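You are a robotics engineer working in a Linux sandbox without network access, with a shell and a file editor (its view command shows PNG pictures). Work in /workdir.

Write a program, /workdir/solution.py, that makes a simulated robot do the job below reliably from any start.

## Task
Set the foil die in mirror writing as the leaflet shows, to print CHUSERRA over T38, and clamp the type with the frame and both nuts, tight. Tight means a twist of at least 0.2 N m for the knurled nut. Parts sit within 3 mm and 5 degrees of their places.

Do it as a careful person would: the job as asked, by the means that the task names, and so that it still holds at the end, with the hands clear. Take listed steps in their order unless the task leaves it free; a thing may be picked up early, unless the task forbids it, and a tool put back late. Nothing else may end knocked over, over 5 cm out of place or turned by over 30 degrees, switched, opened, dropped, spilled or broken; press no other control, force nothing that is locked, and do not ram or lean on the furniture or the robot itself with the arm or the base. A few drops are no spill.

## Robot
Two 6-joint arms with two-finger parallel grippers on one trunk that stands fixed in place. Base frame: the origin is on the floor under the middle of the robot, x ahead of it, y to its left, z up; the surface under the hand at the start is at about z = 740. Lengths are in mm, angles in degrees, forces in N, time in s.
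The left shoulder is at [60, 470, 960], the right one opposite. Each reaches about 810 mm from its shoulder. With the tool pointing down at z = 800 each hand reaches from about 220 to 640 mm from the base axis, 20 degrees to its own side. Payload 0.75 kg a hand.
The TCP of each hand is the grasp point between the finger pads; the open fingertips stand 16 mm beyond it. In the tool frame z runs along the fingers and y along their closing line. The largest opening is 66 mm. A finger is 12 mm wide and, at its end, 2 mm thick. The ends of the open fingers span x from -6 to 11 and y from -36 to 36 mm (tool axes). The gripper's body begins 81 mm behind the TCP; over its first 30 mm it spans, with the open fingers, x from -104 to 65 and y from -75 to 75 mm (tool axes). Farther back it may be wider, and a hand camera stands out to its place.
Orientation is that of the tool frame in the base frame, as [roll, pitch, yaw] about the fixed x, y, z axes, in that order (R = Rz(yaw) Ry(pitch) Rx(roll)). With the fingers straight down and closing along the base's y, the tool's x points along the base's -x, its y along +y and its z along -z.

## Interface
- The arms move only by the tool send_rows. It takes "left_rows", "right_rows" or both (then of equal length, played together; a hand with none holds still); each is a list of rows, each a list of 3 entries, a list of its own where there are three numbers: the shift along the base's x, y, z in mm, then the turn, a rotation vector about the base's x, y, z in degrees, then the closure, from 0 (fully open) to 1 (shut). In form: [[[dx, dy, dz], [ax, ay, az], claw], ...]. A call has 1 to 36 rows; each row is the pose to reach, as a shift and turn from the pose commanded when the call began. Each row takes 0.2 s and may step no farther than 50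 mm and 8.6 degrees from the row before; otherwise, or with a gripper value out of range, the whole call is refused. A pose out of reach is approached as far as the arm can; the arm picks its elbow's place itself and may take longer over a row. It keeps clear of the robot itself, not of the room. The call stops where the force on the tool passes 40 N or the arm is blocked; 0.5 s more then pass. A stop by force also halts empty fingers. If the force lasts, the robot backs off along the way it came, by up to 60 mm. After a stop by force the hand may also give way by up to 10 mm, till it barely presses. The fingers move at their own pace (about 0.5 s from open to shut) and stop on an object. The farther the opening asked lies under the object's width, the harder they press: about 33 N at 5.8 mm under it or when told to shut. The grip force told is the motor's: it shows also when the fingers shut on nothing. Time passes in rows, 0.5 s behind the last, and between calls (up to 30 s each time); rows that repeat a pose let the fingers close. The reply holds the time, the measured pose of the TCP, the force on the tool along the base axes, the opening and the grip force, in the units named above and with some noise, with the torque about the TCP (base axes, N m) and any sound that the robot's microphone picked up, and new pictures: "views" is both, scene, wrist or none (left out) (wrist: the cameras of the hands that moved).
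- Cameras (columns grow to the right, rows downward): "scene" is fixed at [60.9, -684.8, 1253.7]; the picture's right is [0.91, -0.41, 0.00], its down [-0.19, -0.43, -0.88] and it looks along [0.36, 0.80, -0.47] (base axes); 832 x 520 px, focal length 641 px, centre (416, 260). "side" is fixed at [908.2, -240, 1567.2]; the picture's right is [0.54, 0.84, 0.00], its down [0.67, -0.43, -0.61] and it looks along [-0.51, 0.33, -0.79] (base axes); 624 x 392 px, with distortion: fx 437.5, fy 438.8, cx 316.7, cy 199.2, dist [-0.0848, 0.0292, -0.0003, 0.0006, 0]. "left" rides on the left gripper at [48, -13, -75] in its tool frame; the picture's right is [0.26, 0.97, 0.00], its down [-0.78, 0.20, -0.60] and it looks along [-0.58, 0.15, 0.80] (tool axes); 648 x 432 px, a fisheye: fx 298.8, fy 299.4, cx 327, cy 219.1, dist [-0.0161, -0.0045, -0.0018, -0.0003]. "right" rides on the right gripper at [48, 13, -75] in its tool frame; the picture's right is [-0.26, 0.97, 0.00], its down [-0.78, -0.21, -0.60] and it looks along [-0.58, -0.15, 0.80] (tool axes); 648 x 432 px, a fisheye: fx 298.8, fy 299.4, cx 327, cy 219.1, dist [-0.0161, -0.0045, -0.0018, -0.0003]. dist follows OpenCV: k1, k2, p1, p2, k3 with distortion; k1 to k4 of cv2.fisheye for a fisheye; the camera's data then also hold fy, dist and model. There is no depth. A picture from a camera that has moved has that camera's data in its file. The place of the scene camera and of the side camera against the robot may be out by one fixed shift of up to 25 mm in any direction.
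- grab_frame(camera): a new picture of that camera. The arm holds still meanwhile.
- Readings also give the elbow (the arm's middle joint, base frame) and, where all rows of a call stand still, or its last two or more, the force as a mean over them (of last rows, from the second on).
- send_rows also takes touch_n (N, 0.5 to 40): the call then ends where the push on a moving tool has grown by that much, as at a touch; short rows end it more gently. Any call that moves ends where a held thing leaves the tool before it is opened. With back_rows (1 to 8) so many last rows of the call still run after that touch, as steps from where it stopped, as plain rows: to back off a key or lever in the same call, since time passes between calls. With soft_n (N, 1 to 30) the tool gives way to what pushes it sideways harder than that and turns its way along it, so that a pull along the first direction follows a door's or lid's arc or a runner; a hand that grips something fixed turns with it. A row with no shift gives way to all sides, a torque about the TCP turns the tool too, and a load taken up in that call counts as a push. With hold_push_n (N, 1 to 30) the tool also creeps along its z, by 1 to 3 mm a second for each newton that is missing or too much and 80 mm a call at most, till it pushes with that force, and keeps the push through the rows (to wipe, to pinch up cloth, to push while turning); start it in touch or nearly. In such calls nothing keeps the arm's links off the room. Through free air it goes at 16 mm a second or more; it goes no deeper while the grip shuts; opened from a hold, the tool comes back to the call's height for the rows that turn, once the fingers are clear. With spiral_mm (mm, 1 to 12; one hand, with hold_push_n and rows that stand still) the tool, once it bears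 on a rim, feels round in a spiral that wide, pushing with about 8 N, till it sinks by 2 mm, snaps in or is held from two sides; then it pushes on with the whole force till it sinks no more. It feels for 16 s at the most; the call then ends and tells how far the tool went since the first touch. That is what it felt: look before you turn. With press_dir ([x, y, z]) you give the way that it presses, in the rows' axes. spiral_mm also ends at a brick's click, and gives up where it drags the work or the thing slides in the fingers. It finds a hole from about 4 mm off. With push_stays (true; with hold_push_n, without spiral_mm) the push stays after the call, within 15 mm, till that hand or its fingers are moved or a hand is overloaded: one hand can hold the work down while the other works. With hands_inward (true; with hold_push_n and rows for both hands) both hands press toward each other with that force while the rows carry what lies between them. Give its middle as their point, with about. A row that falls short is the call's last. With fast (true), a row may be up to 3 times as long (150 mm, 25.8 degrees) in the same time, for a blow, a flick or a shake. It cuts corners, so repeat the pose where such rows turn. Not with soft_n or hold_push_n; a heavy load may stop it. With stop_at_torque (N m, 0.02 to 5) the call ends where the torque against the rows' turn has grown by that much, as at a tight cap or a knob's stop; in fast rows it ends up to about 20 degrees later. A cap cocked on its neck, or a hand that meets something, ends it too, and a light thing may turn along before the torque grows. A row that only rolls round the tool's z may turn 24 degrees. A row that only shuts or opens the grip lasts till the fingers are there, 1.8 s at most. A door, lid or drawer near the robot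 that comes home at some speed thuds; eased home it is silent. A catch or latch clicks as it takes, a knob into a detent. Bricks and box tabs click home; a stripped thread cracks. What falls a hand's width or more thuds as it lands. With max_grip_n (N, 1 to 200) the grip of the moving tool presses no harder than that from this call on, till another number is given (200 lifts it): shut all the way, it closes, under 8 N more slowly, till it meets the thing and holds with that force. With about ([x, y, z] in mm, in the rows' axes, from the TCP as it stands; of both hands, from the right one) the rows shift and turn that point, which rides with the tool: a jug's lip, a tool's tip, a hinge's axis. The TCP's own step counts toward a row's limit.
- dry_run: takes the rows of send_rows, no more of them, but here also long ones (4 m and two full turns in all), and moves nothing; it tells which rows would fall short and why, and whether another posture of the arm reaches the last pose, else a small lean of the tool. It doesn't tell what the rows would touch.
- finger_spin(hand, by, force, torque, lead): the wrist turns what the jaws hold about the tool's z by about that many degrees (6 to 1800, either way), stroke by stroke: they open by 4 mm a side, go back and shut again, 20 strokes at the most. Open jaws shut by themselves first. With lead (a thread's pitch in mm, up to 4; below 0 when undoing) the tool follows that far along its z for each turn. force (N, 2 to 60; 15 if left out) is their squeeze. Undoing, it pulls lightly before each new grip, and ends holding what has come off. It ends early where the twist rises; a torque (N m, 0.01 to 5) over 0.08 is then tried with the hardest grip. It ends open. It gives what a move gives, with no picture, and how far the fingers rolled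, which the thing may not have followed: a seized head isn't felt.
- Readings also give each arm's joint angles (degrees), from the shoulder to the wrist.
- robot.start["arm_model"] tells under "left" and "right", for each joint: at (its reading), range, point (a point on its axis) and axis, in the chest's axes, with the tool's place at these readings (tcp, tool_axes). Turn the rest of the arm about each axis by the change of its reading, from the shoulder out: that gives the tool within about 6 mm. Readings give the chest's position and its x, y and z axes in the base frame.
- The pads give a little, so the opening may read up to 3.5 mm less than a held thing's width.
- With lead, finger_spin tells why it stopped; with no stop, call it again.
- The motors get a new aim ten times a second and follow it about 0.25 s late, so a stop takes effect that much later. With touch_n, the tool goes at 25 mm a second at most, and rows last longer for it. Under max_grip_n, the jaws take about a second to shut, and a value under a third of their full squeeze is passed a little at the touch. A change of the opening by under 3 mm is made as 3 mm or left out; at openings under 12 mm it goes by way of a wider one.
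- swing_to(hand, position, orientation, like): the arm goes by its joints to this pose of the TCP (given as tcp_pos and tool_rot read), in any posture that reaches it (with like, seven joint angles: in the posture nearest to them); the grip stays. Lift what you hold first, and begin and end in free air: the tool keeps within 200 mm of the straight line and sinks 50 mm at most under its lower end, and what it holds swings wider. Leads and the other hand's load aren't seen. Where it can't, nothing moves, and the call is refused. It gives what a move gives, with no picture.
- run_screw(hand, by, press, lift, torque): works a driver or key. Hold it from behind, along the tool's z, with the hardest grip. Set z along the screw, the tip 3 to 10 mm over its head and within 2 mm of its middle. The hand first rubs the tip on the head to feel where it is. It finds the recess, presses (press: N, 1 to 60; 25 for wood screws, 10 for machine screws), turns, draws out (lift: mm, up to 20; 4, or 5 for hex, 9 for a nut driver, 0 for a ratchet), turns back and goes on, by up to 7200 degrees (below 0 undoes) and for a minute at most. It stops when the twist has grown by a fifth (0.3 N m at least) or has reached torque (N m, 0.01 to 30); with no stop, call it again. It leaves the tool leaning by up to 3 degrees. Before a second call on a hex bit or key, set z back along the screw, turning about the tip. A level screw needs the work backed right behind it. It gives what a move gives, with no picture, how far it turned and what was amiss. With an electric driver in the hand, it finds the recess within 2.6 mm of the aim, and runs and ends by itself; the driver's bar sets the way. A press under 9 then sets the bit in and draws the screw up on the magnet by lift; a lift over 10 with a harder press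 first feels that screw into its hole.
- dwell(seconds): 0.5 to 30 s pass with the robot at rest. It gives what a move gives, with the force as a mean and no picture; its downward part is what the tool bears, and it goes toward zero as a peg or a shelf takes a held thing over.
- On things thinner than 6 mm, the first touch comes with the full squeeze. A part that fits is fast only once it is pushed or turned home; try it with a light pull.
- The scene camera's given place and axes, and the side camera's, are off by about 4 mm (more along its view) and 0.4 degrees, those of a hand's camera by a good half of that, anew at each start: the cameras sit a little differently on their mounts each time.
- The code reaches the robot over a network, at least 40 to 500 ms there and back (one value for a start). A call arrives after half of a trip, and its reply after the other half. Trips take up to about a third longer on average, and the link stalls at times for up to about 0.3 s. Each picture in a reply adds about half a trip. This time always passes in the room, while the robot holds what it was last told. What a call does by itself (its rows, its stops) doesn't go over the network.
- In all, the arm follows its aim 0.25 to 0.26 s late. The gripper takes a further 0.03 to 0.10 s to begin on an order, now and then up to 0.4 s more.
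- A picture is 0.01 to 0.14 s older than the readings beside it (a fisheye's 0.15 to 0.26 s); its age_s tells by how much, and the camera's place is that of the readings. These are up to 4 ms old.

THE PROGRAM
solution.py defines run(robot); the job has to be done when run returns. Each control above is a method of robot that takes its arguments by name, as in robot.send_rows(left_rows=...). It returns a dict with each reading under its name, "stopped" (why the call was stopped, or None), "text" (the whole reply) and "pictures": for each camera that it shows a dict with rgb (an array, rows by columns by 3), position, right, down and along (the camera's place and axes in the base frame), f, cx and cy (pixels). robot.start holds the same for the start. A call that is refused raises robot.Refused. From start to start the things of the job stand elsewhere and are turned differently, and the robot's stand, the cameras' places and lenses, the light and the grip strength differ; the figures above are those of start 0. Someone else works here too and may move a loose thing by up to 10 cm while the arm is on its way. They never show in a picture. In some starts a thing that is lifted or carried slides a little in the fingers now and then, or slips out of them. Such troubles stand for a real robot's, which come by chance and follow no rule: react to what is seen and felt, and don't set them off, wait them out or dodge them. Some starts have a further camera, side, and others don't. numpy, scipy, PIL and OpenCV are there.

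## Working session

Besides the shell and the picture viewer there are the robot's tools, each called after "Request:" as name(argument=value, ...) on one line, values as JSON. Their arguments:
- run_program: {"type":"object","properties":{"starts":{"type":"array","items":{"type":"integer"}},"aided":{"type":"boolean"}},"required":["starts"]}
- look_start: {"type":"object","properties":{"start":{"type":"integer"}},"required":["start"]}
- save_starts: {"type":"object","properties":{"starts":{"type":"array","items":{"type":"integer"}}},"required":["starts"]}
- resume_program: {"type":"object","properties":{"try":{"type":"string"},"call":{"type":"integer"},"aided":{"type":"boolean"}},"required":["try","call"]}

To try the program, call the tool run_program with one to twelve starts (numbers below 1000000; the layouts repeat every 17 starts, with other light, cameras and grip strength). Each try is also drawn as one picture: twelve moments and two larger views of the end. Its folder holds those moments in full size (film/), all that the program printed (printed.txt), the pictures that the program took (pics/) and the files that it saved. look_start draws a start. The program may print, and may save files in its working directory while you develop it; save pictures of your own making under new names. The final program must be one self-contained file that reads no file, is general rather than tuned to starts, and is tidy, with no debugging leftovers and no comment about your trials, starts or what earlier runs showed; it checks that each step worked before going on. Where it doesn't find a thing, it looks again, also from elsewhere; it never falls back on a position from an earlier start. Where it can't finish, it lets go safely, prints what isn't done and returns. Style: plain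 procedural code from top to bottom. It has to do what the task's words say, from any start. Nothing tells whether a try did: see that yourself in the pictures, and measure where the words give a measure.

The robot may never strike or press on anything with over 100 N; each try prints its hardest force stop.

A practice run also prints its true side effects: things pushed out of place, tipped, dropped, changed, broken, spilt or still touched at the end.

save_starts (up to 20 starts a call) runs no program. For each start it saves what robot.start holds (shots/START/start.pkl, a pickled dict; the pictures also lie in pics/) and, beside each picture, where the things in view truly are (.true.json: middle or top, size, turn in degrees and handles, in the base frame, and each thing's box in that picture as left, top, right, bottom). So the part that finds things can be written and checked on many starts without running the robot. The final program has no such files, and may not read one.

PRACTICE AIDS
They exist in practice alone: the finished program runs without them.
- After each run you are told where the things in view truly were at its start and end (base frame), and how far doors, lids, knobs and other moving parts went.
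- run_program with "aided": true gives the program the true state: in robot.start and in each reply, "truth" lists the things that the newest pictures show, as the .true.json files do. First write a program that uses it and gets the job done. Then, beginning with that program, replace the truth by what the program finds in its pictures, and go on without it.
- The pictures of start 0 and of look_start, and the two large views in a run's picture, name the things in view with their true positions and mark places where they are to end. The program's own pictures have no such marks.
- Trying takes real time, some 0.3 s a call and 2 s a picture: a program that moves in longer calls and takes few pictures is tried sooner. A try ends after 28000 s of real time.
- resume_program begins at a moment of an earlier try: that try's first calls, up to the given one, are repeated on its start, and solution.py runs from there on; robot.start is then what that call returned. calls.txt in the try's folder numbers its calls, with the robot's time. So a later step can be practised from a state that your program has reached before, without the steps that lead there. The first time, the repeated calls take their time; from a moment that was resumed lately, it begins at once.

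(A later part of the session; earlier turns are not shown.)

Request:
run_program(starts=[1,2,3,4,6,7,8,9,10,11,12,13], aided=true)

```text
start 1: the program ran to its end; ended at 2483 s after 911 calls; force stops 0; side effects: none; picture: runs/023_start1/film.png
truly, at the start (base frame, mm): type holder middle [486.0, -22.0, 768.0], turned -90.0 degrees; letter c type middle [364.0, 13.0, 754.0], turned 10.0 degrees; letter h type middle [434.0, 218.0, 762.0], turned -180.0 degrees; letter u type middle [414.0, -20.0, 762.0], turned 66.0 degrees; letter s type middle [555.0, 16.0, 762.0], turned -56.0 degrees; letter e type middle [377.0, 131.0, 762.0], turned -110.0 degrees; letter r type middle [377.0, -317.0, 762.0], turned -21.0 degrees; letter r type middle [446.0, 298.0, 762.0], turned 109.0 degrees; letter a type middle [498.0, -354.0, 758.0], turned 153.0 degrees; letter t type middle [446.0, -325.0, 762.0], turned -160.0 degrees; figure three type middle [477.0, 108.0, 762.0], turned -154.0 degrees; figure eight type middle [537.0, -202.0, 762.0], turned -137.0 degrees; clamp frame middle [617.0, 202.0, 751.0], turned 10.0 degrees; knurled nut middle [446.0, -202.0, 753.0], turned -1.0 degrees; knurled nut middle [466.0, -263.0, 753.0], turned -81.0 degrees; figure six type middle [471.0, -167.0, 762.0], turned -90.0 degrees
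truly, at the end (base frame, mm): type holder middle [452.0, -20.0, 768.0], turned -76.0 degrees; letter c type middle [482.0, -65.0, 775.0], turned -76.0 degrees; letter h type middle [478.0, -51.0, 775.0], turned -76.0 degrees; letter u type middle [474.0, -34.0, 775.0], turned -76.0 degrees; letter s type middle [471.0, -21.0, 775.0], turned -76.0 degrees; letter e type middle [467.0, -8.0, 775.0], turned -76.0 degrees; letter r type middle [460.0, 19.0, 775.0], turned -76.0 degrees; letter r type middle [464.0, 5.0, 775.0], turned -76.0 degrees; letter a type middle [457.0, 34.0, 775.0], turned -76.0 degrees; letter t type middle [438.0, -37.0, 775.0], turned -76.0 degrees; figure three type middle [434.0, -24.0, 775.0], turned -76.0 degrees; figure eight type middle [431.0, -12.0, 775.0], turned -76.0 degrees; clamp frame middle [452.0, -21.0, 773.0], turned -76.0 degrees; knurled nut middle [470.0, -93.0, 782.0], turned -19.0 degrees; knurled nut middle [433.0, 53.0, 782.0], turned -114.0 degrees; letter o type middle [472.0, 217.0, 762.0], turned -90.0 degrees

start 2: the program ran to its end; ended at 1297 s after 350 calls; force stops 0; side effects: none; picture: runs/023_start2/film.png
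truly, at the start (base frame, mm): type holder middle [580.0, 21.0, 768.0], turned 70.0 degrees; letter c type middle [452.0, -159.0, 762.0], turned -16.0 degrees; letter h type middle [436.0, 2.0, 762.0], turned -17.0 degrees; letter u type middle [528.0, -226.0, 762.0], turned 7.0 degrees; letter s type middle [555.0, 366.0, 757.0], turned 15.0 degrees; letter e type middle [482.0, -1.0, 762.0], turned -17.0 degrees; letter r type middle [485.0, 151.0, 762.0], turned 170.0 degrees; letter r type middle [404.0, 159.0, 747.0], turned -169.0 degrees; letter a type middle [617.0, -250.0, 762.0], turned 43.0 degrees; letter t type middle [494.0, -234.0, 762.0], turned 103.0 degrees; figure three type middle [446.0, 290.0, 762.0], turned 46.0 degrees; figure eight type middle [493.0, -315.0, 746.0], turned -13.0 degrees; clamp frame middle [676.0, 306.0, 749.0], turned -89.0 degrees; knurled nut middle [563.0, -119.0, 753.0], turned -25.0 degrees; knurled nut middle [498.0, -185.0, 753.0], turned -89.0 degrees; letter b type middle [457.0, 222.0, 762.0], turned -90.0 degrees
truly, at the end (base frame, mm): type holder middle [459.0, 19.0, 768.0], turned 81.0 degrees; letter c type middle [449.0, 72.0, 775.0], turned 81.0 degrees; letter h type middle [447.0, 58.0, 775.0], turned 81.0 degrees; letter u type middle [444.0, 43.0, 775.0], turned 81.0 degrees; letter s type middle [555.0, 366.0, 757.0], turned 15.0 degrees; letter e type middle [593.0, -186.0, 762.0], turned -61.0 degrees; letter r type middle [530.0, 195.0, 762.0], turned 164.0 degrees; letter r type middle [593.0, 175.0, 762.0], turned -150.0 degrees; letter a type middle [617.0, -250.0, 762.0], turned 43.0 degrees; letter t type middle [494.0, -234.0, 762.0], turned 103.0 degrees; figure three type middle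 [446.0, 290.0, 762.0], turned 46.0 degrees; figure eight type middle [542.0, -260.0, 762.0], turned -90.0 degrees; clamp frame middle [676.0, 306.0, 749.0], turned -89.0 degrees; knurled nut middle [563.0, -119.0, 753.0], turned -25.0 degrees; knurled nut middle [498.0, -185.0, 753.0], turned -89.0 degrees; letter b type middle [457.0, 222.0, 762.0], turned -90.0 degrees
Not done: setting type S and all that follows (OpenCV(4.12.0) :-1: error: (-5:Bad argument) in function 'GaussianBlur'
> Overload resolution failed:
>  - src is not a numpy array, neither a scalar
>  - Expected Ptr<cv::UMat> for argument 'src'
).

start 3: the simulator could not run this start; take another

start 4: the program ran to its end; ended at 6421 s after 1486 calls; force stops 0; side effects: none; picture: runs/023_start4/film.png
truly, at the start (base frame, mm): type holder middle [397.0, 48.0, 768.0], turned 90.0 degrees; letter c type middle [302.0, -18.0, 762.0], turned 49.0 degrees; letter h type middle [301.0, 345.0, 762.0], turned -118.0 degrees; letter u type middle [371.0, -268.0, 762.0], turned -81.0 degrees; letter s type middle [401.0, 234.0, 762.0], turned 3.0 degrees; letter e type middle [501.0, -106.0, 762.0], turned -161.0 degrees; letter r type middle [392.0, 173.0, 762.0], turned 28.0 degrees; letter r type middle [280.0, 35.0, 762.0], turned -166.0 degrees; letter a type middle [323.0, -340.0, 754.0], turned 113.0 degrees; letter t type middle [429.0, -325.0, 750.0], turned -157.0 degrees; figure three type middle [282.0, 86.0, 762.0], turned 12.0 degrees; figure eight type middle [488.0, -43.0, 762.0], turned -90.0 degrees; clamp frame middle [494.0, 267.0, 752.0], turned -64.0 degrees; knurled nut middle [497.0, 35.0, 753.0], turned 158.0 degrees; knurled nut middle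 [467.0, -276.0, 753.0], turned 163.0 degrees; letter b type middle [307.0, 222.0, 762.0], turned -90.0 degrees
truly, at the end (base frame, mm): type holder middle [397.0, 48.0, 768.0], turned 90.0 degrees; letter c type middle [379.0, 99.0, 775.0], turned 90.0 degrees; letter h type middle [379.0, 85.0, 775.0], turned 90.0 degrees; letter u type middle [379.0, 69.0, 775.0], turned 90.0 degrees; letter s type middle [379.0, 56.0, 775.0], turned 90.0 degrees; letter e type middle [379.0, 43.0, 775.0], turned 90.0 degrees; letter r type middle [379.0, 12.0, 775.0], turned 90.0 degrees; letter r type middle [379.0, 26.0, 775.0], turned 90.0 degrees; letter a type middle [379.0, -3.0, 775.0], turned 90.0 degrees; letter t type middle [415.0, 69.0, 782.0], turned 90.0 degrees; figure three type middle [415.0, 52.0, 775.0], turned 90.0 degrees; figure eight type middle [415.0, 34.0, 775.0], turned 90.0 degrees; clamp frame middle [494.0, 267.0, 752.0], turned -64.0 degrees; knurled nut middle [497.0, 35.0, 753.0], turned 158.0 degrees; knurled nut middle [467.0, -276.0, 753.0], turned 163.0 degrees; figure six type middle [372.0, -115.0, 762.0], turned -90.0 degrees
Not done: lining up the type and all that follows (too many tries).

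start 6: the program ran to its end; ended at 4594 s after 1452 calls; force stops 1, the hardest at 40 N; side effects: none; picture: runs/023_start6/film.png
truly, at the start (base frame, mm): type holder middle [487.0, -20.0, 768.0], turned -90.0 degrees; letter c type middle [383.0, -128.0, 762.0], turned -60.0 degrees; letter h type middle [583.0, 13.0, 762.0], turned -16.0 degrees; letter u type middle [465.0, -328.0, 762.0], turned 146.0 degrees; letter s type middle [386.0, 22.0, 762.0], turned 140.0 degrees; letter e type middle [490.0, 279.0, 762.0], turned 108.0 degrees; letter r type middle [570.0, -118.0, 762.0], turned 109.0 degrees; letter r type middle [418.0, -76.0, 762.0], turned 139.0 degrees; letter a type middle [527.0, -374.0, 750.0], turned 11.0 degrees; letter t type middle [529.0, -140.0, 762.0], turned -106.0 degrees; figure three type middle [379.0, 62.0, 762.0], turned -70.0 degrees; figure eight type middle [555.0, -302.0, 762.0], turned -169.0 degrees; clamp frame middle [593.0, 202.0, 752.0], turned 95.0 degrees; knurled nut middle [593.0, -203.0, 753.0], turned 56.0 degrees; knurled nut middle [491.0, -208.0, 753.0], turned -109.0 degrees; figure six type middle [472.0, -165.0, 762.0], turned -90.0 degrees
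truly, at the end (base frame, mm): type holder middle [446.0, 16.0, 768.0], turned -103.0 degrees; letter c type middle [452.0, -38.0, 775.0], turned -103.0 degrees; letter h type middle [455.0, -24.0, 775.0], turned -103.0 degrees; letter u type middle [459.0, -9.0, 775.0], turned -103.0 degrees; letter s type middle [462.0, 5.0, 775.0], turned -103.0 degrees; letter e type middle [465.0, 18.0, 775.0], turned -103.0 degrees; letter r type middle [468.0, 32.0, 775.0], turned -103.0 degrees; letter r type middle [472.0, 46.0, 775.0], turned -103.0 degrees; letter a type middle [475.0, 61.0, 775.0], turned -103.0 degrees; letter t type middle [426.0, 7.0, 775.0], turned -103.0 degrees; figure three type middle [429.0, 20.0, 775.0], turned -104.0 degrees; figure eight type middle [432.0, 33.0, 775.0], turned -103.0 degrees; clamp frame middle [447.0, 15.0, 773.0], turned -103.0 degrees; knurled nut middle [463.0, 89.0, 782.0], turned 76.0 degrees; knurled nut middle [429.0, -58.0, 782.0], turned 52.0 degrees; letter o type middle [472.0, 219.0, 762.0], turned -90.0 degrees

start 7: the program did not end by itself; ended at 102 s after 34 calls; force stops 0; side effects: none; picture: runs/023_start7/film.png
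truly, at the start (base frame, mm): type holder middle [380.0, 68.0, 768.0], turned -90.0 degrees; letter c type middle [276.0, -97.0, 762.0], turned -80.0 degrees; letter h type middle [466.0, 57.0, 762.0], turned -69.0 degrees; letter u type middle [419.0, -139.0, 762.0], turned -10.0 degrees; letter s type middle [457.0, -15.0, 762.0], turned 82.0 degrees; letter e type middle [304.0, 96.0, 762.0], turned -173.0 degrees; letter r type middle [312.0, 15.0, 762.0], turned 58.0 degrees; letter r type middle [517.0, 253.0, 758.0], turned -77.0 degrees; letter a type middle [270.0, -152.0, 762.0], turned 66.0 degrees; letter t type middle [480.0, -240.0, 762.0], turned -71.0 degrees; figure three type middle [278.0, 171.0, 762.0], turned 139.0 degrees; figure eight type middle [420.0, -227.0, 762.0], turned 4.0 degrees; clamp frame middle [437.0, 378.0, 752.0], turned -4.0 degrees; knurled nut middle [486.0, -70.0, 753.0], turned -15.0 degrees; knurled nut middle [370.0, -197.0, 753.0], turned -57.0 degrees; letter b type middle [301.0, 261.0, 762.0], turned -90.0 degrees
truly, at the end (base frame, mm): type holder middle [380.0, 68.0, 768.0], turned -90.0 degrees; letter c type middle [276.0, -97.0, 762.0], turned -80.0 degrees; letter h type middle [466.0, 57.0, 762.0], turned -69.0 degrees; letter u type middle [419.0, -139.0, 762.0], turned -10.0 degrees; letter s type middle [457.0, -15.0, 762.0], turned 82.0 degrees; letter e type middle [304.0, 96.0, 762.0], turned -173.0 degrees; letter r type middle [312.0, 15.0, 762.0], turned 58.0 degrees; letter r type middle [517.0, 253.0, 758.0], turned -77.0 degrees; letter a type middle [270.0, -152.0, 762.0], turned 66.0 degrees; letter t type middle [480.0, -240.0, 762.0], turned -71.0 degrees; figure three type middle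 [278.0, 171.0, 762.0], turned 139.0 degrees; figure eight type middle [420.0, -227.0, 762.0], turned 4.0 degrees; clamp frame middle [437.0, 378.0, 752.0], turned -4.0 degrees; knurled nut middle [486.0, -70.0, 753.0], turned -15.0 degrees; knurled nut middle [370.0, -197.0, 753.0], turned -57.0 degrees; letter o type middle [366.0, 307.0, 762.0], turned -90.0 degrees

start 8: the simulator could not run this start; take another

start 9: the program ran to its end; ended at 6957 s after 1516 calls; force stops 1, the hardest at 40 N; side effects: none; picture: runs/023_start9/film.png
truly, at the start (base frame, mm): type holder middle [487.0, 80.0, 768.0], turned -90.0 degrees; letter c type middle [462.0, -210.0, 762.0], turned 141.0 degrees; letter h type middle [417.0, 238.0, 762.0], turned -96.0 degrees; letter u type middle [381.0, -122.0, 762.0], turned 10.0 degrees; letter s type middle [572.0, 207.0, 762.0], turned -23.0 degrees; letter e type middle [416.0, 128.0, 762.0], turned 2.0 degrees; letter r type middle [515.0, -263.0, 747.0], turned -152.0 degrees; letter r type middle [581.0, 398.0, 762.0], turned 100.0 degrees; letter a type middle [583.0, -60.0, 762.0], turned -26.0 degrees; letter t type middle [420.0, 35.0, 762.0], turned 151.0 degrees; figure three type middle [421.0, 354.0, 762.0], turned 85.0 degrees; figure eight type middle [587.0, -261.0, 746.0], turned -33.0 degrees; clamp frame middle [601.0, 307.0, 752.0], turned -22.0 degrees; knurled nut middle [378.0, 122.0, 753.0], turned -160.0 degrees; knurled nut middle [472.0, -254.0, 745.0], turned 173.0 degrees; letter b type middle [407.0, 272.0, 762.0], turned -90.0 degrees
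truly, at the end (base frame, mm): type holder middle [449.0, 102.0, 768.0], turned -120.0 degrees; letter c type middle [439.0, 49.0, 775.0], turned -119.0 degrees; letter h type middle [446.0, 61.0, 775.0], turned -119.0 degrees; letter u type middle [456.0, 78.0, 775.0], turned -120.0 degrees; letter s type middle [463.0, 93.0, 776.0], turned -120.0 degrees; letter e type middle [467.0, 273.0, 762.0], turned -30.0 degrees; letter r type middle [541.0, -209.0, 762.0], turned -89.0 degrees; letter r type middle [581.0, 398.0, 762.0], turned 100.0 degrees; letter a type middle [583.0, -60.0, 762.0], turned -26.0 degrees; letter t type middle [517.0, 248.0, 762.0], turned 150.0 degrees; figure three type middle [421.0, 354.0, 762.0], turned 85.0 degrees; figure eight type middle [492.0, -158.0, 762.0], turned -90.0 degrees; clamp frame middle [601.0, 307.0, 752.0], turned -22.0 degrees; knurled nut middle [378.0, 122.0, 753.0], turned -160.0 degrees; knurled nut middle [472.0, -254.0, 745.0], turned 173.0 degrees; letter o type middle [472.0, 319.0, 762.0], turned -90.0 degrees
Not done: setting type S and all that follows (too many tries).

start 10: the program ran to its end; ended at 3826 s after 1016 calls; force stops 0; side effects: none; picture: runs/023_start10/film.png
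truly, at the start (base frame, mm): type holder middle [387.0, -70.0, 768.0], turned -90.0 degrees; letter c type middle [461.0, -339.0, 762.0], turned 26.0 degrees; letter h type middle [328.0, 94.0, 762.0], turned -90.0 degrees; letter u type middle [460.0, -96.0, 762.0], turned 135.0 degrees; letter s type middle [462.0, -164.0, 762.0], turned 40.0 degrees; letter e type middle [350.0, 224.0, 762.0], turned -50.0 degrees; letter r type middle [374.0, -260.0, 762.0], turned 120.0 degrees; letter r type middle [510.0, -12.0, 762.0], turned 51.0 degrees; letter a type middle [294.0, -206.0, 762.0], turned -2.0 degrees; letter t type middle [312.0, -270.0, 762.0], turned -172.0 degrees; figure three type middle [405.0, 178.0, 762.0], turned -171.0 degrees; figure eight type middle [454.0, 23.0, 762.0], turned -119.0 degrees; clamp frame middle [507.0, 209.0, 752.0], turned -122.0 degrees; knurled nut middle [284.0, -39.0, 753.0], turned 128.0 degrees; knurled nut middle [442.0, -279.0, 753.0], turned 115.0 degrees; letter b type middle [307.0, 122.0, 762.0], turned -90.0 degrees
truly, at the end (base frame, mm): type holder middle [388.0, -69.0, 768.0], turned -90.0 degrees; letter c type middle [406.0, -120.0, 775.0], turned -90.0 degrees; letter h type middle [406.0, -106.0, 775.0], turned -90.0 degrees; letter u type middle [406.0, -90.0, 775.0], turned -90.0 degrees; letter s type middle [406.0, -77.0, 775.0], turned -90.0 degrees; letter e type middle [406.0, -64.0, 775.0], turned -90.0 degrees; letter r type middle [406.0, -35.0, 775.0], turned -90.0 degrees; letter r type middle [407.0, -50.0, 775.0], turned -90.0 degrees; letter a type middle [406.0, -18.0, 775.0], turned -90.0 degrees; letter t type middle [370.0, -81.0, 775.0], turned -91.0 degrees; figure three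 type middle [372.0, -68.0, 778.0], turned -91.0 degrees; figure eight type middle [386.0, -43.0, 775.0], turned -179.0 degrees; clamp frame middle [507.0, 209.0, 752.0], turned -122.0 degrees; knurled nut middle [284.0, -39.0, 753.0], turned 128.0 degrees; knurled nut middle [442.0, -279.0, 753.0], turned 115.0 degrees; figure six type middle [372.0, -215.0, 762.0], turned -90.0 degrees
Not done: lining up the type and all that follows (a part cannot be gripped).

start 11: the program ran to its end; ended at 2731 s after 944 calls; force stops 0; side effects: none; picture: runs/023_start11/film.png
truly, at the start (base frame, mm): type holder middle [509.0, -27.0, 768.0], turned 149.0 degrees; letter c type middle [505.0, -191.0, 762.0], turned -149.0 degrees; letter h type middle [586.0, 130.0, 762.0], turned -120.0 degrees; letter u type middle [465.0, 134.0, 762.0], turned 31.0 degrees; letter s type middle [401.0, 292.0, 762.0], turned 36.0 degrees; letter e type middle [368.0, -20.0, 762.0], turned -32.0 degrees; letter r type middle [400.0, 160.0, 762.0], turned -88.0 degrees; letter r type middle [637.0, 85.0, 750.0], turned 82.0 degrees; letter a type middle [502.0, -303.0, 762.0], turned 21.0 degrees; letter t type middle [480.0, -271.0, 762.0], turned 59.0 degrees; figure three type middle [405.0, 101.0, 762.0], turned -84.0 degrees; figure eight type middle [371.0, -263.0, 762.0], turned -30.0 degrees; clamp frame middle [535.0, 296.0, 752.0], turned -91.0 degrees; knurled nut middle [408.0, -161.0, 753.0], turned 128.0 degrees; knurled nut middle [550.0, -275.0, 753.0], turned 129.0 degrees; figure six type middle [465.0, -133.0, 762.0], turned -90.0 degrees
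truly, at the end (base frame, mm): type holder middle [429.0, -11.0, 768.0], turned 116.0 degrees; letter c type middle [390.0, 27.0, 775.0], turned 116.0 degrees; letter h type middle [396.0, 14.0, 775.0], turned 116.0 degrees; letter u type middle [403.0, 0.0, 775.0], turned 116.0 degrees; letter s type middle [409.0, -13.0, 775.0], turned 117.0 degrees; letter e type middle [415.0, -24.0, 775.0], turned 117.0 degrees; letter r type middle [422.0, -38.0, 775.0], turned 116.0 degrees; letter r type middle [429.0, -51.0, 775.0], turned 116.0 degrees; letter a type middle [435.0, -64.0, 775.0], turned 116.0 degrees; letter t type middle [439.0, 9.0, 775.0], turned 116.0 degrees; figure three type middle [445.0, -3.0, 775.0], turned 116.0 degrees; figure eight type middle [451.0, -15.0, 775.0], turned 116.0 degrees; clamp frame middle [428.0, -10.0, 773.0], turned 116.0 degrees; knurled nut middle [395.0, 57.0, 782.0], turned 39.0 degrees; knurled nut middle [462.0, -78.0, 782.0], turned -99.0 degrees; letter o type middle [466.0, 251.0, 762.0], turned -90.0 degrees

start 12: the program did not end by itself; ended at 107 s after 34 calls; force stops 0; side effects: none; picture: runs/023_start12/film.png
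truly, at the start (base frame, mm): type holder middle [505.0, 40.0, 768.0], turned 112.0 degrees; letter c type middle [502.0, -252.0, 762.0], turned 133.0 degrees; letter h type middle [360.0, 254.0, 758.0], turned -71.0 degrees; letter u type middle [395.0, 30.0, 762.0], turned 153.0 degrees; letter s type middle [624.0, 205.0, 754.0], turned -3.0 degrees; letter e type middle [387.0, -70.0, 762.0], turned 57.0 degrees; letter r type middle [410.0, -217.0, 762.0], turned -33.0 degrees; letter r type middle [394.0, 116.0, 762.0], turned -51.0 degrees; letter a type middle [375.0, -258.0, 762.0], turned -118.0 degrees; letter t type middle [556.0, -202.0, 762.0], turned 22.0 degrees; figure three type middle [488.0, 185.0, 762.0], turned 13.0 degrees; figure eight type middle [540.0, -288.0, 762.0], turned 5.0 degrees; clamp frame middle [534.0, 305.0, 752.0], turned -91.0 degrees; knurled nut middle [455.0, -152.0, 753.0], turned -153.0 degrees; knurled nut middle [580.0, -90.0, 753.0], turned 170.0 degrees; letter b type middle [407.0, 222.0, 762.0], turned -90.0 degrees
truly, at the end (base frame, mm): type holder middle [505.0, 40.0, 768.0], turned 112.0 degrees; letter c type middle [502.0, -252.0, 762.0], turned 133.0 degrees; letter h type middle [360.0, 254.0, 758.0], turned -71.0 degrees; letter u type middle [395.0, 30.0, 762.0], turned 153.0 degrees; letter s type middle [624.0, 205.0, 754.0], turned -3.0 degrees; letter e type middle [387.0, -70.0, 762.0], turned 57.0 degrees; letter r type middle [410.0, -217.0, 762.0], turned -33.0 degrees; letter r type middle [394.0, 116.0, 762.0], turned -51.0 degrees; letter a type middle [375.0, -258.0, 762.0], turned -118.0 degrees; letter t type middle [556.0, -202.0, 762.0], turned 22.0 degrees; figure three type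 middle [488.0, 185.0, 762.0], turned 13.0 degrees; figure eight type middle [540.0, -288.0, 762.0], turned 5.0 degrees; clamp frame middle [534.0, 305.0, 752.0], turned -91.0 degrees; knurled nut middle [455.0, -152.0, 753.0], turned -153.0 degrees; knurled nut middle [580.0, -90.0, 753.0], turned 170.0 degrees; letter o type middle [472.0, 269.0, 762.0], turned -90.0 degrees

start 13: the simulator could not run this start; take another
```

```bash
cd /workdir; ls; ls runs | tail -20; wc -l p/*.py
```

```text
armfit.py
both.sh
build.sh
cams13.pkl
cams13_1.0.pkl
cams13_2.2.pkl
d2.py
dev.py
dims.py
exp
mont.py
p
p_old3
p_old5
p_old6
pics
plot.py
res.sh
runs
shots
solution.py
src
start0
sub.py
t.py
tcal.py
tcam.py
tfin.py
tfin2.py
tfind.py
tgl.py
tgl2.py
tlag.py
tmod.py
tmod2.py
tr.sh
tsurv.py
tsv.py
tt.sh
v
015_start7
016_start5
017_start5
018_start5
019_start5
020_start5
021_start5
022_start5
023_start1
023_start10
023_start11
023_start12
023_start13
023_start2
023_start3
023_start4
023_start6
023_start7
023_start8
023_start9
   34 p/00_head.py
   77 p/10_geometry.py
   65 p/20_arm.py
  122 p/30_motion.py
  105 p/40_camera.py
  138 p/45_shapes.py
   89 p/50_edges.py
  266 p/55_find.py
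  128 p/60_calibrate.py
  124 p/62_room.py
  109 p/65_plan.py
  117 p/70_look.py
  159 p/75_handle.py
  117 p/80_holder.py
  124 p/82_seat.py
  143 p/84_clamp.py
  106 p/90_job.py
 2023 total
```

```bash
cd /workdir; cat p/00_head.py p/10_geometry.py p/20_arm.py p/30_motion.py p/40_camera.py
```

```text
"""Sets CHUSERRA over T38 in the type holder, then clamps the type with the frame and both nuts.

Lengths are in mm and angles in degrees. A pose is a 4 x 4 matrix in the base frame; most helpers also take stacks of them.
"""
from contextlib import suppress
from itertools import chain

import cv2
import numpy as np
from scipy.optimize import least_squares
from scipy.spatial.transform import Rotation

TABLE = 740.0
MAT = TABLE + 8


class Record:
    """Holds named values."""

    def __init__(self, **values):
        vars(self).update(values)


class Mishap(Exception):
    """Raised when a step did not work and has to be tried anew."""


class Unfinished(Exception):
    """Raised when the job cannot be taken any further."""


S = Record()  # what the robot knows during one run


# ---------------------------------------------------------------- geometry

X, Y, Z = 0, 1, 2


def turn(axis, angle):
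    angle = np.radians(angle)
    pose = np.tile(np.eye(4), np.shape(angle) + (1, 1))
    a, b = (axis + 1) % 3, (axis + 2) % 3
    pose[..., a, a] = pose[..., b, b] = np.cos(angle)
    pose[..., b, a] = np.sin(angle)
    pose[..., a, b] = -np.sin(angle)
    return pose


def shift(x, y, z):
    place = np.stack(np.broadcast_arrays(x, y, z), -1)
    pose = np.tile(np.eye(4), place.shape[:-1] + (1, 1))
    pose[..., :3, 3] = place
    return pose


def placed(pose, place):
    """The same orientation at another place."""
    pose = pose + 0 * shift(*np.moveaxis(place, -1, 0))
    pose[..., :3, 3] = place
    return pose


def nudged(pose, step):
    """Turns a pose about its origin by the rotation vector step[:3] and shifts it by step[3:]."""
    moved = pose.copy()
    moved[:3, :3] = cv2.Rodrigues(np.radians(step[:3]))[0] @ pose[:3, :3]
    moved[:3, 3] += step[3:]
    return moved


def difference(pose, origin):
    """The step that nudges origin to pose."""
    spin = Rotation.from_matrix(pose[..., :3, :3] @ np.swapaxes(origin[..., :3, :3], -1, -2))
    return np.concatenate([spin.as_rotvec(degrees=True), pose[..., :3, 3] - origin[..., :3, 3]], -1)


def apply(pose, points):
    return points @ np.swapaxes(pose[..., :3, :3], -1, -2) + pose[..., None, :3, 3]


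def norm(vectors):
    return np.linalg.norm(vectors, axis=-1)


def unit(vectors):
    return vectors / np.maximum(norm(vectors), 1e-9)[..., None]


def heading(pose):
    return np.degrees(np.arctan2(pose[..., 1, 0], pose[..., 0, 0]))


def lean(pose):
    return np.degrees(np.arccos(np.clip(pose[..., 2, 2], -1, 1)))


def grid(*axes):
    """All combinations of the given values, as one flat array for each axis."""
    return [values.ravel() for values in np.meshgrid(*axes, indexing="ij")]


def best_of(entries, default=None):
    """The entry whose first item is the highest."""
    return max(entries, key=lambda entry: entry[0], default=default)


inverse = np.linalg.inv
DOWN = turn(Y, 180)


# ---------------------------------------------------------------- arm kinematics

UPPER_ARM = np.array([59.55, 0, 300])
FOREARM = 300.0
HAND = 199.75


def forward(arm, q):
    q = np.moveaxis(q, -1, 0)
    return (shift(*arm.shoulder) @ turn(Z, -arm.side * q[0]) @ turn(Y, q[1]) @ shift(*UPPER_ARM)
            @ turn(Y, q[2] - 90) @ shift(FOREARM, 0, 0) @ turn(X, -arm.side * q[3]) @ turn(Y, q[4])
            @ turn(X, -arm.side * q[5]) @ shift(HAND, 0, 0) @ turn(Y, 90))


def wrist(arm, tool):
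    """The wrist centre as seen from the shoulder."""
    return tool[..., :3, 3] - HAND * tool[..., :3, 2] - arm.shoulder


def backward(arm, tool):
    centre, upper = wrist(arm, tool), norm(UPPER_ARM)
    span = np.minimum(norm(centre), upper + FOREARM - 1e-6)
    bend = np.arctan2(UPPER_ARM[0], UPPER_ARM[2])
    waist = np.degrees(np.arctan2(centre[..., 1], centre[..., 0]))
    shoulder = np.degrees(np.arctan2(norm(centre[..., :2]), centre[..., 2]) - bend
                          - np.arccos(np.clip((upper**2 + span**2 - FOREARM**2) / (2 * upper * span), -1, 1)))
    elbow = 180 + np.degrees(bend - np.arccos((upper**2 + FOREARM**2 - span**2) / (2 * upper * FOREARM)))
    rest = turn(Y, 90 - shoulder - elbow) @ turn(Z, -waist) @ tool @ turn(Y, -90)
    roll = np.degrees(np.arctan2(rest[..., 1, 0], -rest[..., 2, 0]))
    pitch = np.degrees(np.arccos(np.clip(rest[..., 0, 0], -1, 1)))
    spin = np.degrees(np.arctan2(rest[..., 0, 1], rest[..., 0, 2]))
    return np.stack([-arm.side * waist, shoulder, elbow, -arm.side * roll, pitch, -arm.side * spin], -1)


def leverage(arm, q):
    """How far out the wrist is, from -1 (folded) to 1 (stretched); the joints sag in step with it."""
    out = (UPPER_ARM[0] * np.cos(np.radians(q[..., 1])) + UPPER_ARM[2] * np.sin(np.radians(q[..., 1]))
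           + FOREARM * np.sin(np.radians(q[..., 1] + q[..., 2])))
    return out / 150 - 3


def true_pose(arm, q):
    """Where the tool really is at these readings: the joints and the shoulder's place are off by the arm's errors."""
    return shift(*arm.error[6:]) @ forward(arm, q + arm.error[:6])


def joints_for(arm, tool):
    """The joint readings at which the tool truly has this pose."""
    return backward(arm, shift(*-arm.error[6:]) @ tool) - arm.error[:6]


def read_joints(arm):
    pose = shift(*S.reply[arm.name + "_tcp_pos"])
    pose[:3, :3] = Rotation.from_euler("xyz", S.reply[arm.name + "_tool_rot"], degrees=True).as_matrix()
    return backward(arm, pose)


def tool_pose(arm):
    return true_pose(arm, read_joints(arm))


def opening(arm):
    return S.reply[arm.name + "_grip_width"]


# ---------------------------------------------------------------- motion

WIDEST = 66.0
REACH = 578.0  # from the shoulder to the wrist
UP = np.array([0, 0, 1.0])


def lag(arm, q):
    """How far the soft joints rest from their aim when they arrive in their present directions."""
    out = leverage(arm, q)
    sag = np.array([0, 1.19 + 0.54 * out, 0.44 + 0.1 * out, 0, -0.07, 0])
    friction = np.array([0.15, 1.08 + 0.24 * out, 0.43, 0.17, 0.26, 0.15])
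    return sag + arm.bias.mean(0) + arm.direction * ((arm.bias[1] - arm.bias[0]) / 2 - friction)


def restart(arm):
    """Takes the arm's present pose as the one that it was sent to."""
    arm.aim = arm.farthest = read_joints(arm)
    arm.goal = tool_pose(arm)


def play(arm, aims, **options):
    """Sends joint aims as rows, in as many calls as the limits ask for."""
    rows, haste = [arm.aim], 3 if options.get("fast") else 1
    for aim in aims:
        step = difference(forward(arm, aim), forward(arm, rows[-1]))
        parts = int(max(norm(step[:3]) / 7.8, norm(step[3:]) / 44, np.abs(aim - rows[-1]).max() / 12) / haste) + 1
        rows += list(np.linspace(rows[-1], aim, parts + 1)[1:])
    rows = np.array(rows[1:])
    while len(rows):
        steps = difference(forward(arm, rows[:36]), forward(arm, arm.aim))
        count = int(np.cumprod(norm(steps[:, :3]) < 165).sum())
        message = [[step[3:].tolist(), step[:3].tolist(), arm.closure] for step in steps[:count]]
        S.reply = S.robot.send_rows(**{arm.name + "_rows": message}, **(options if count == len(rows) else {}))
        arm.aim, rows = rows[count - 1], rows[count:]
        if S.reply["stopped"] or "out of reach" in S.reply["text"]:
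            restart(arm)
            arm.astray = True
            raise Mishap(S.reply["stopped"] or "a pose is out of reach")


def follow(arm, path, **options):
    """Leads the joints along a path, aiming ahead of them by their lag."""
    aims = []
    for q in path:
        arm.direction = np.where(np.abs(q - arm.farthest) > 0.15, np.sign(q - arm.farthest), arm.direction)
        arm.farthest = np.where((q - arm.farthest) * arm.direction > 0, q, arm.farthest)
        aims.append(q - lag(arm, q))
    arm.goal = true_pose(arm, path[-1])
    play(arm, aims + aims[-1:], **options)


def eased(share):
    share = np.clip(share, 0, 1)
    return share**2 * (3 - 2 * share)


def line(arm, start, end, pace):
    """Joint path of a straight move between two tool poses, at pace mm a row and slow at both ends."""
    step = difference(end, start)
    count = int(max(norm(step[3:]) / pace, norm(step[:3]) / min(pace, 5))) + 3
    return joints_for(arm, np.array([nudged(start, step * share) for share in eased(np.arange(1, count + 1) / count)]))


def move(arm, *poses, pace=4, **options):
    """Goes straight from one tool pose to the next."""
    follow(arm, np.concatenate([line(arm, start, end, pace) for start, end in zip((arm.goal,) + poses, poses)]), **options)


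def sweep(arm, start, end):
    """Joint path between two tool poses that turns the wrist the way its joints allow and keeps the height between theirs."""
    first, last = joints_for(arm, start), joints_for(arm, end)
    count = int(max(norm(end[:3, 3] - start[:3, 3]) / 28, np.abs(last - first).max() / 6)) + 2
    share = np.arange(1, count + 1)[:, None] / count
    share = (share + eased(share)) / 2
    poses = true_pose(arm, first + (last - first) * share)
    poses[:, 2, 3] = start[2, 3] + (end[2, 3] - start[2, 3]) * share[:, 0]
    return joints_for(arm, within_reach(arm, poses, REACH + 10))


def within_reach(arm, poses, reach):
    """Tool poses drawn towards the shoulder, where they lie too far from it."""
    x, y, z = np.moveaxis(wrist(arm, poses) - arm.error[6:], -1, 0)
    share = np.minimum(np.sqrt(reach**2 - z**2) / np.hypot(x, y) - 1, 0)
    return shift(x * share, y * share, 0) @ poses


def land(arm, pose, tolerance, way=-UP, loop=0.7, **options):
    """Brings the tool to rest at a pose. The joints stick when they start from rest, so each try comes in anew along
    the given way, with a loop of some degrees for the joints that would hardly turn, and is corrected by the last miss.
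    """
    q = joints_for(arm, pose)
    back = joints_for(arm, shift(*-10 * way) @ pose) - q
    aside = np.where(np.abs(back) > 0.1, np.sign(back), -arm.direction) * np.maximum(loop - np.abs(back), 0)
    share = np.arange(1, 11)[:, None] / 10
    arrival = q + back * (1 - eased((share - 0.2) / 0.8)) + aside * (1 - eased(share * 2))
    for _ in range(6):
        follow(arm, np.r_[line(arm, arm.goal, true_pose(arm, q + back + aside), 8), arrival], **options)
        arm.bias[(arm.direction > 0).astype(int), np.arange(6)] += np.clip(0.6 * (read_joints(arm) - q), -0.4, 0.4)
        if norm(tool_pose(arm)[:3, 3] - pose[:3, 3]) < tolerance:
            break


def anchor(arm, pose):
    """Swings the motors' aim to a pose in free air, so that it is exactly known again."""
    q = joints_for(arm, pose)
    aim = forward(arm, q)
    angles = Rotation.from_matrix(aim[:3, :3]).as_euler("xyz", degrees=True)
    S.reply = S.robot.swing_to(hand=arm.name, position=aim[:3, 3].tolist(), orientation=angles.tolist(), like=np.insert(q, 2, 0).tolist())
    restart(arm)
    arm.aim, arm.astray = q, False


def set_jaws(arm, width):
    """Opens or shuts the fingers. Tells the opening that they then have."""
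    closure = float(np.clip(1 - width / WIDEST, 0, 1))
    if closure != arm.closure:
        arm.closure = closure
        play(arm, [arm.aim] * 2)
    return opening(arm)


# ---------------------------------------------------------------- pictures

# A finger as convex pieces; x and z in the tool frame, y from the middle of the jaws when they are shut.
FINGER = [np.array([(x, y, z) for x, z, *across in piece for y in across]) for piece in (
    [(6, 16.4, 0.2, 2.5), (-3.4, 16.4, 0.2, 2.5), (17, -37, 5.5, 26), (-22, -37, 5.5, 26)],
    [(17, -37, 5.5, 26), (23.6, -44, 6.2, 28), (26, -51, 6.8, 30), (22, -58, 7.4, 30), (-28, -56, 7, 28), (-22, -37, 5.5, 26)],
    [(17, -58, 7.5, 31), (17, -80, 9, 31), (-21, -58, 7.5, 31), (-21, -80, 9, 31)])]


def on_both_fingers(points, width):
    return [(points + [0, width / 2, 0]) * [1, side, 1] for side in (1, -1)]


def bent(angle, lens):
    square = angle * angle
    return 1 + square * (lens[0] + square * (lens[1] + square * (lens[2] + square * lens[3])))


def pixels(view, local):
    """Where points given in the camera's own axes show in its fisheye picture."""
    radius = np.hypot(local[..., 0], local[..., 1]) + 1e-9
    angle = np.arctan2(radius, local[..., 2])
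    return local[..., :2] * (angle * bent(angle, view.lens) / radius)[..., None] * view.focal + view.centre


def project(view, points):
    return pixels(view, (points - view.pose[:3, 3]) @ view.pose[:3, :3])


def rays(view, spots):
    flat = (spots - view.centre) / view.focal
    angle = norm(flat)
    for _ in range(5):
        angle = norm(flat) / bent(angle, view.lens)
    return np.concatenate([unit(flat) * np.sin(angle)[..., None], np.cos(angle)[..., None]], -1) @ view.pose[:3, :3].T


def at_height(view, spots, height):
    ray = rays(view, spots)
    return view.pose[:3, 3] + ray * ((height - view.pose[2, 3]) / np.minimum(ray[..., 2], -0.05))[..., None]


def sample(image, spots):
    """The picture's values at any array of pixel positions; zero outside it."""
    flat = spots.reshape(-1, 2).astype(np.float32)
    padded = np.resize(flat, (len(flat) // 1024 + 1, 1024, 2))
    values = cv2.remap(image, padded, None, cv2.INTER_LINEAR)
    return values.reshape((-1,) + image.shape[2:])[:len(flat)].reshape(spots.shape[:-1] + image.shape[2:])


def outline(view, points):
    """The outline of a convex body in the picture."""
    sight = points - view.pose[:3, 3]
    axis = unit(unit(sight).mean(0))
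    across = np.linalg.svd(axis[None])[2][1:]
    corners = points[cv2.convexHull((sight @ across.T / (sight @ axis)[:, None]).astype(np.float32), returnPoints=False).ravel()]
    return project(view, np.linspace(corners, np.roll(corners, -1, 0), 8, endpoint=False, axis=1).reshape(-1, 3))


def painted(view, bodies, grow=0):
    """Mask of the pixels that convex bodies cover."""
    mask = np.zeros(view.rgb.shape[:2], np.uint8)
    for body in bodies:
        cv2.fillPoly(mask, [np.round(outline(view, body) * 8).astype(np.int32)], 1, shift=3)
    return cv2.dilate(mask, cv2.getStructuringElement(cv2.MORPH_ELLIPSE, (2 * grow + 1,) * 2)) > 0


def clear_of_fingers(view, margin):
    tool = view.pose @ inverse(view.arm.mount)
    fingers = [apply(tool, side) for piece in FINGER for side in on_both_fingers(piece, view.opening)]
    rows, columns = np.indices(view.rgb.shape[:2])
    inside = np.hypot(columns - view.centre[0], rows - view.centre[1]) < 1.05 * view.focal[0]
    return (inside & ~painted(view, fingers, margin)).astype(np.float32)


def given_pose(picture):
    pose = shift(*picture["position"])
    pose[:3, :3] = Rotation.from_matrix(np.array([picture["right"], picture["down"], picture["along"]]).T).as_matrix()
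    return pose


def new_view(arm, margin=3):
    """The hand camera's picture in the last reply, with its colours sorted out."""
    picture = S.reply["pictures"][arm.name]
    q = read_joints(arm)
    view = Record(arm=arm, q=q, opening=opening(arm), pose=true_pose(arm, q) @ arm.mount, rgb=picture["rgb"],
                  focal=np.array([picture["f"], picture["fy"]]), centre=np.array([picture["cx"], picture["cy"]]),
                  lens=picture["dist"])
    view.clear = clear_of_fingers(view, margin)
    smooth = cv2.GaussianBlur(view.rgb.astype(np.float32), (0, 0), 0.8)
    red, green, blue = np.moveaxis(np.log(smooth + 6), -1, 0)
    blue, yellow, view.bright = blue - red, green - (blue + red) / 2, smooth.mean(-1)
    view.light = (view.rgb.astype(np.float32) / 255) ** 2.2
    lit = (view.clear > 0) & (view.bright > 40)
    counts, levels = np.histogram(blue[lit], np.arange(-0.1, 0.9, 0.02))
    counts = np.convolve(counts, np.ones(3), "same")
    mat = lit & (blue > levels[np.flatnonzero(counts >= counts.max() / 4)[-1]] - 0.08)
    if mat.sum() > 4000 and np.median(blue[mat]) > arm.mat_colour[0] - 0.12:
        arm.mat_colour = np.median(blue[mat]), np.median(yellow[mat])
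    view.blue, yellow = blue - arm.mat_colour[0], yellow - arm.mat_colour[1]
    view.brass = np.clip((yellow - 0.085 - np.clip(view.bright - 200, 0, 30) / 700) / 0.04, -1, 1)
    view.steel = np.clip(np.minimum(-view.blue - 0.12, 0.43 + view.blue - 2 * yellow) / 0.05, -1, 1) * lit
    return view
```

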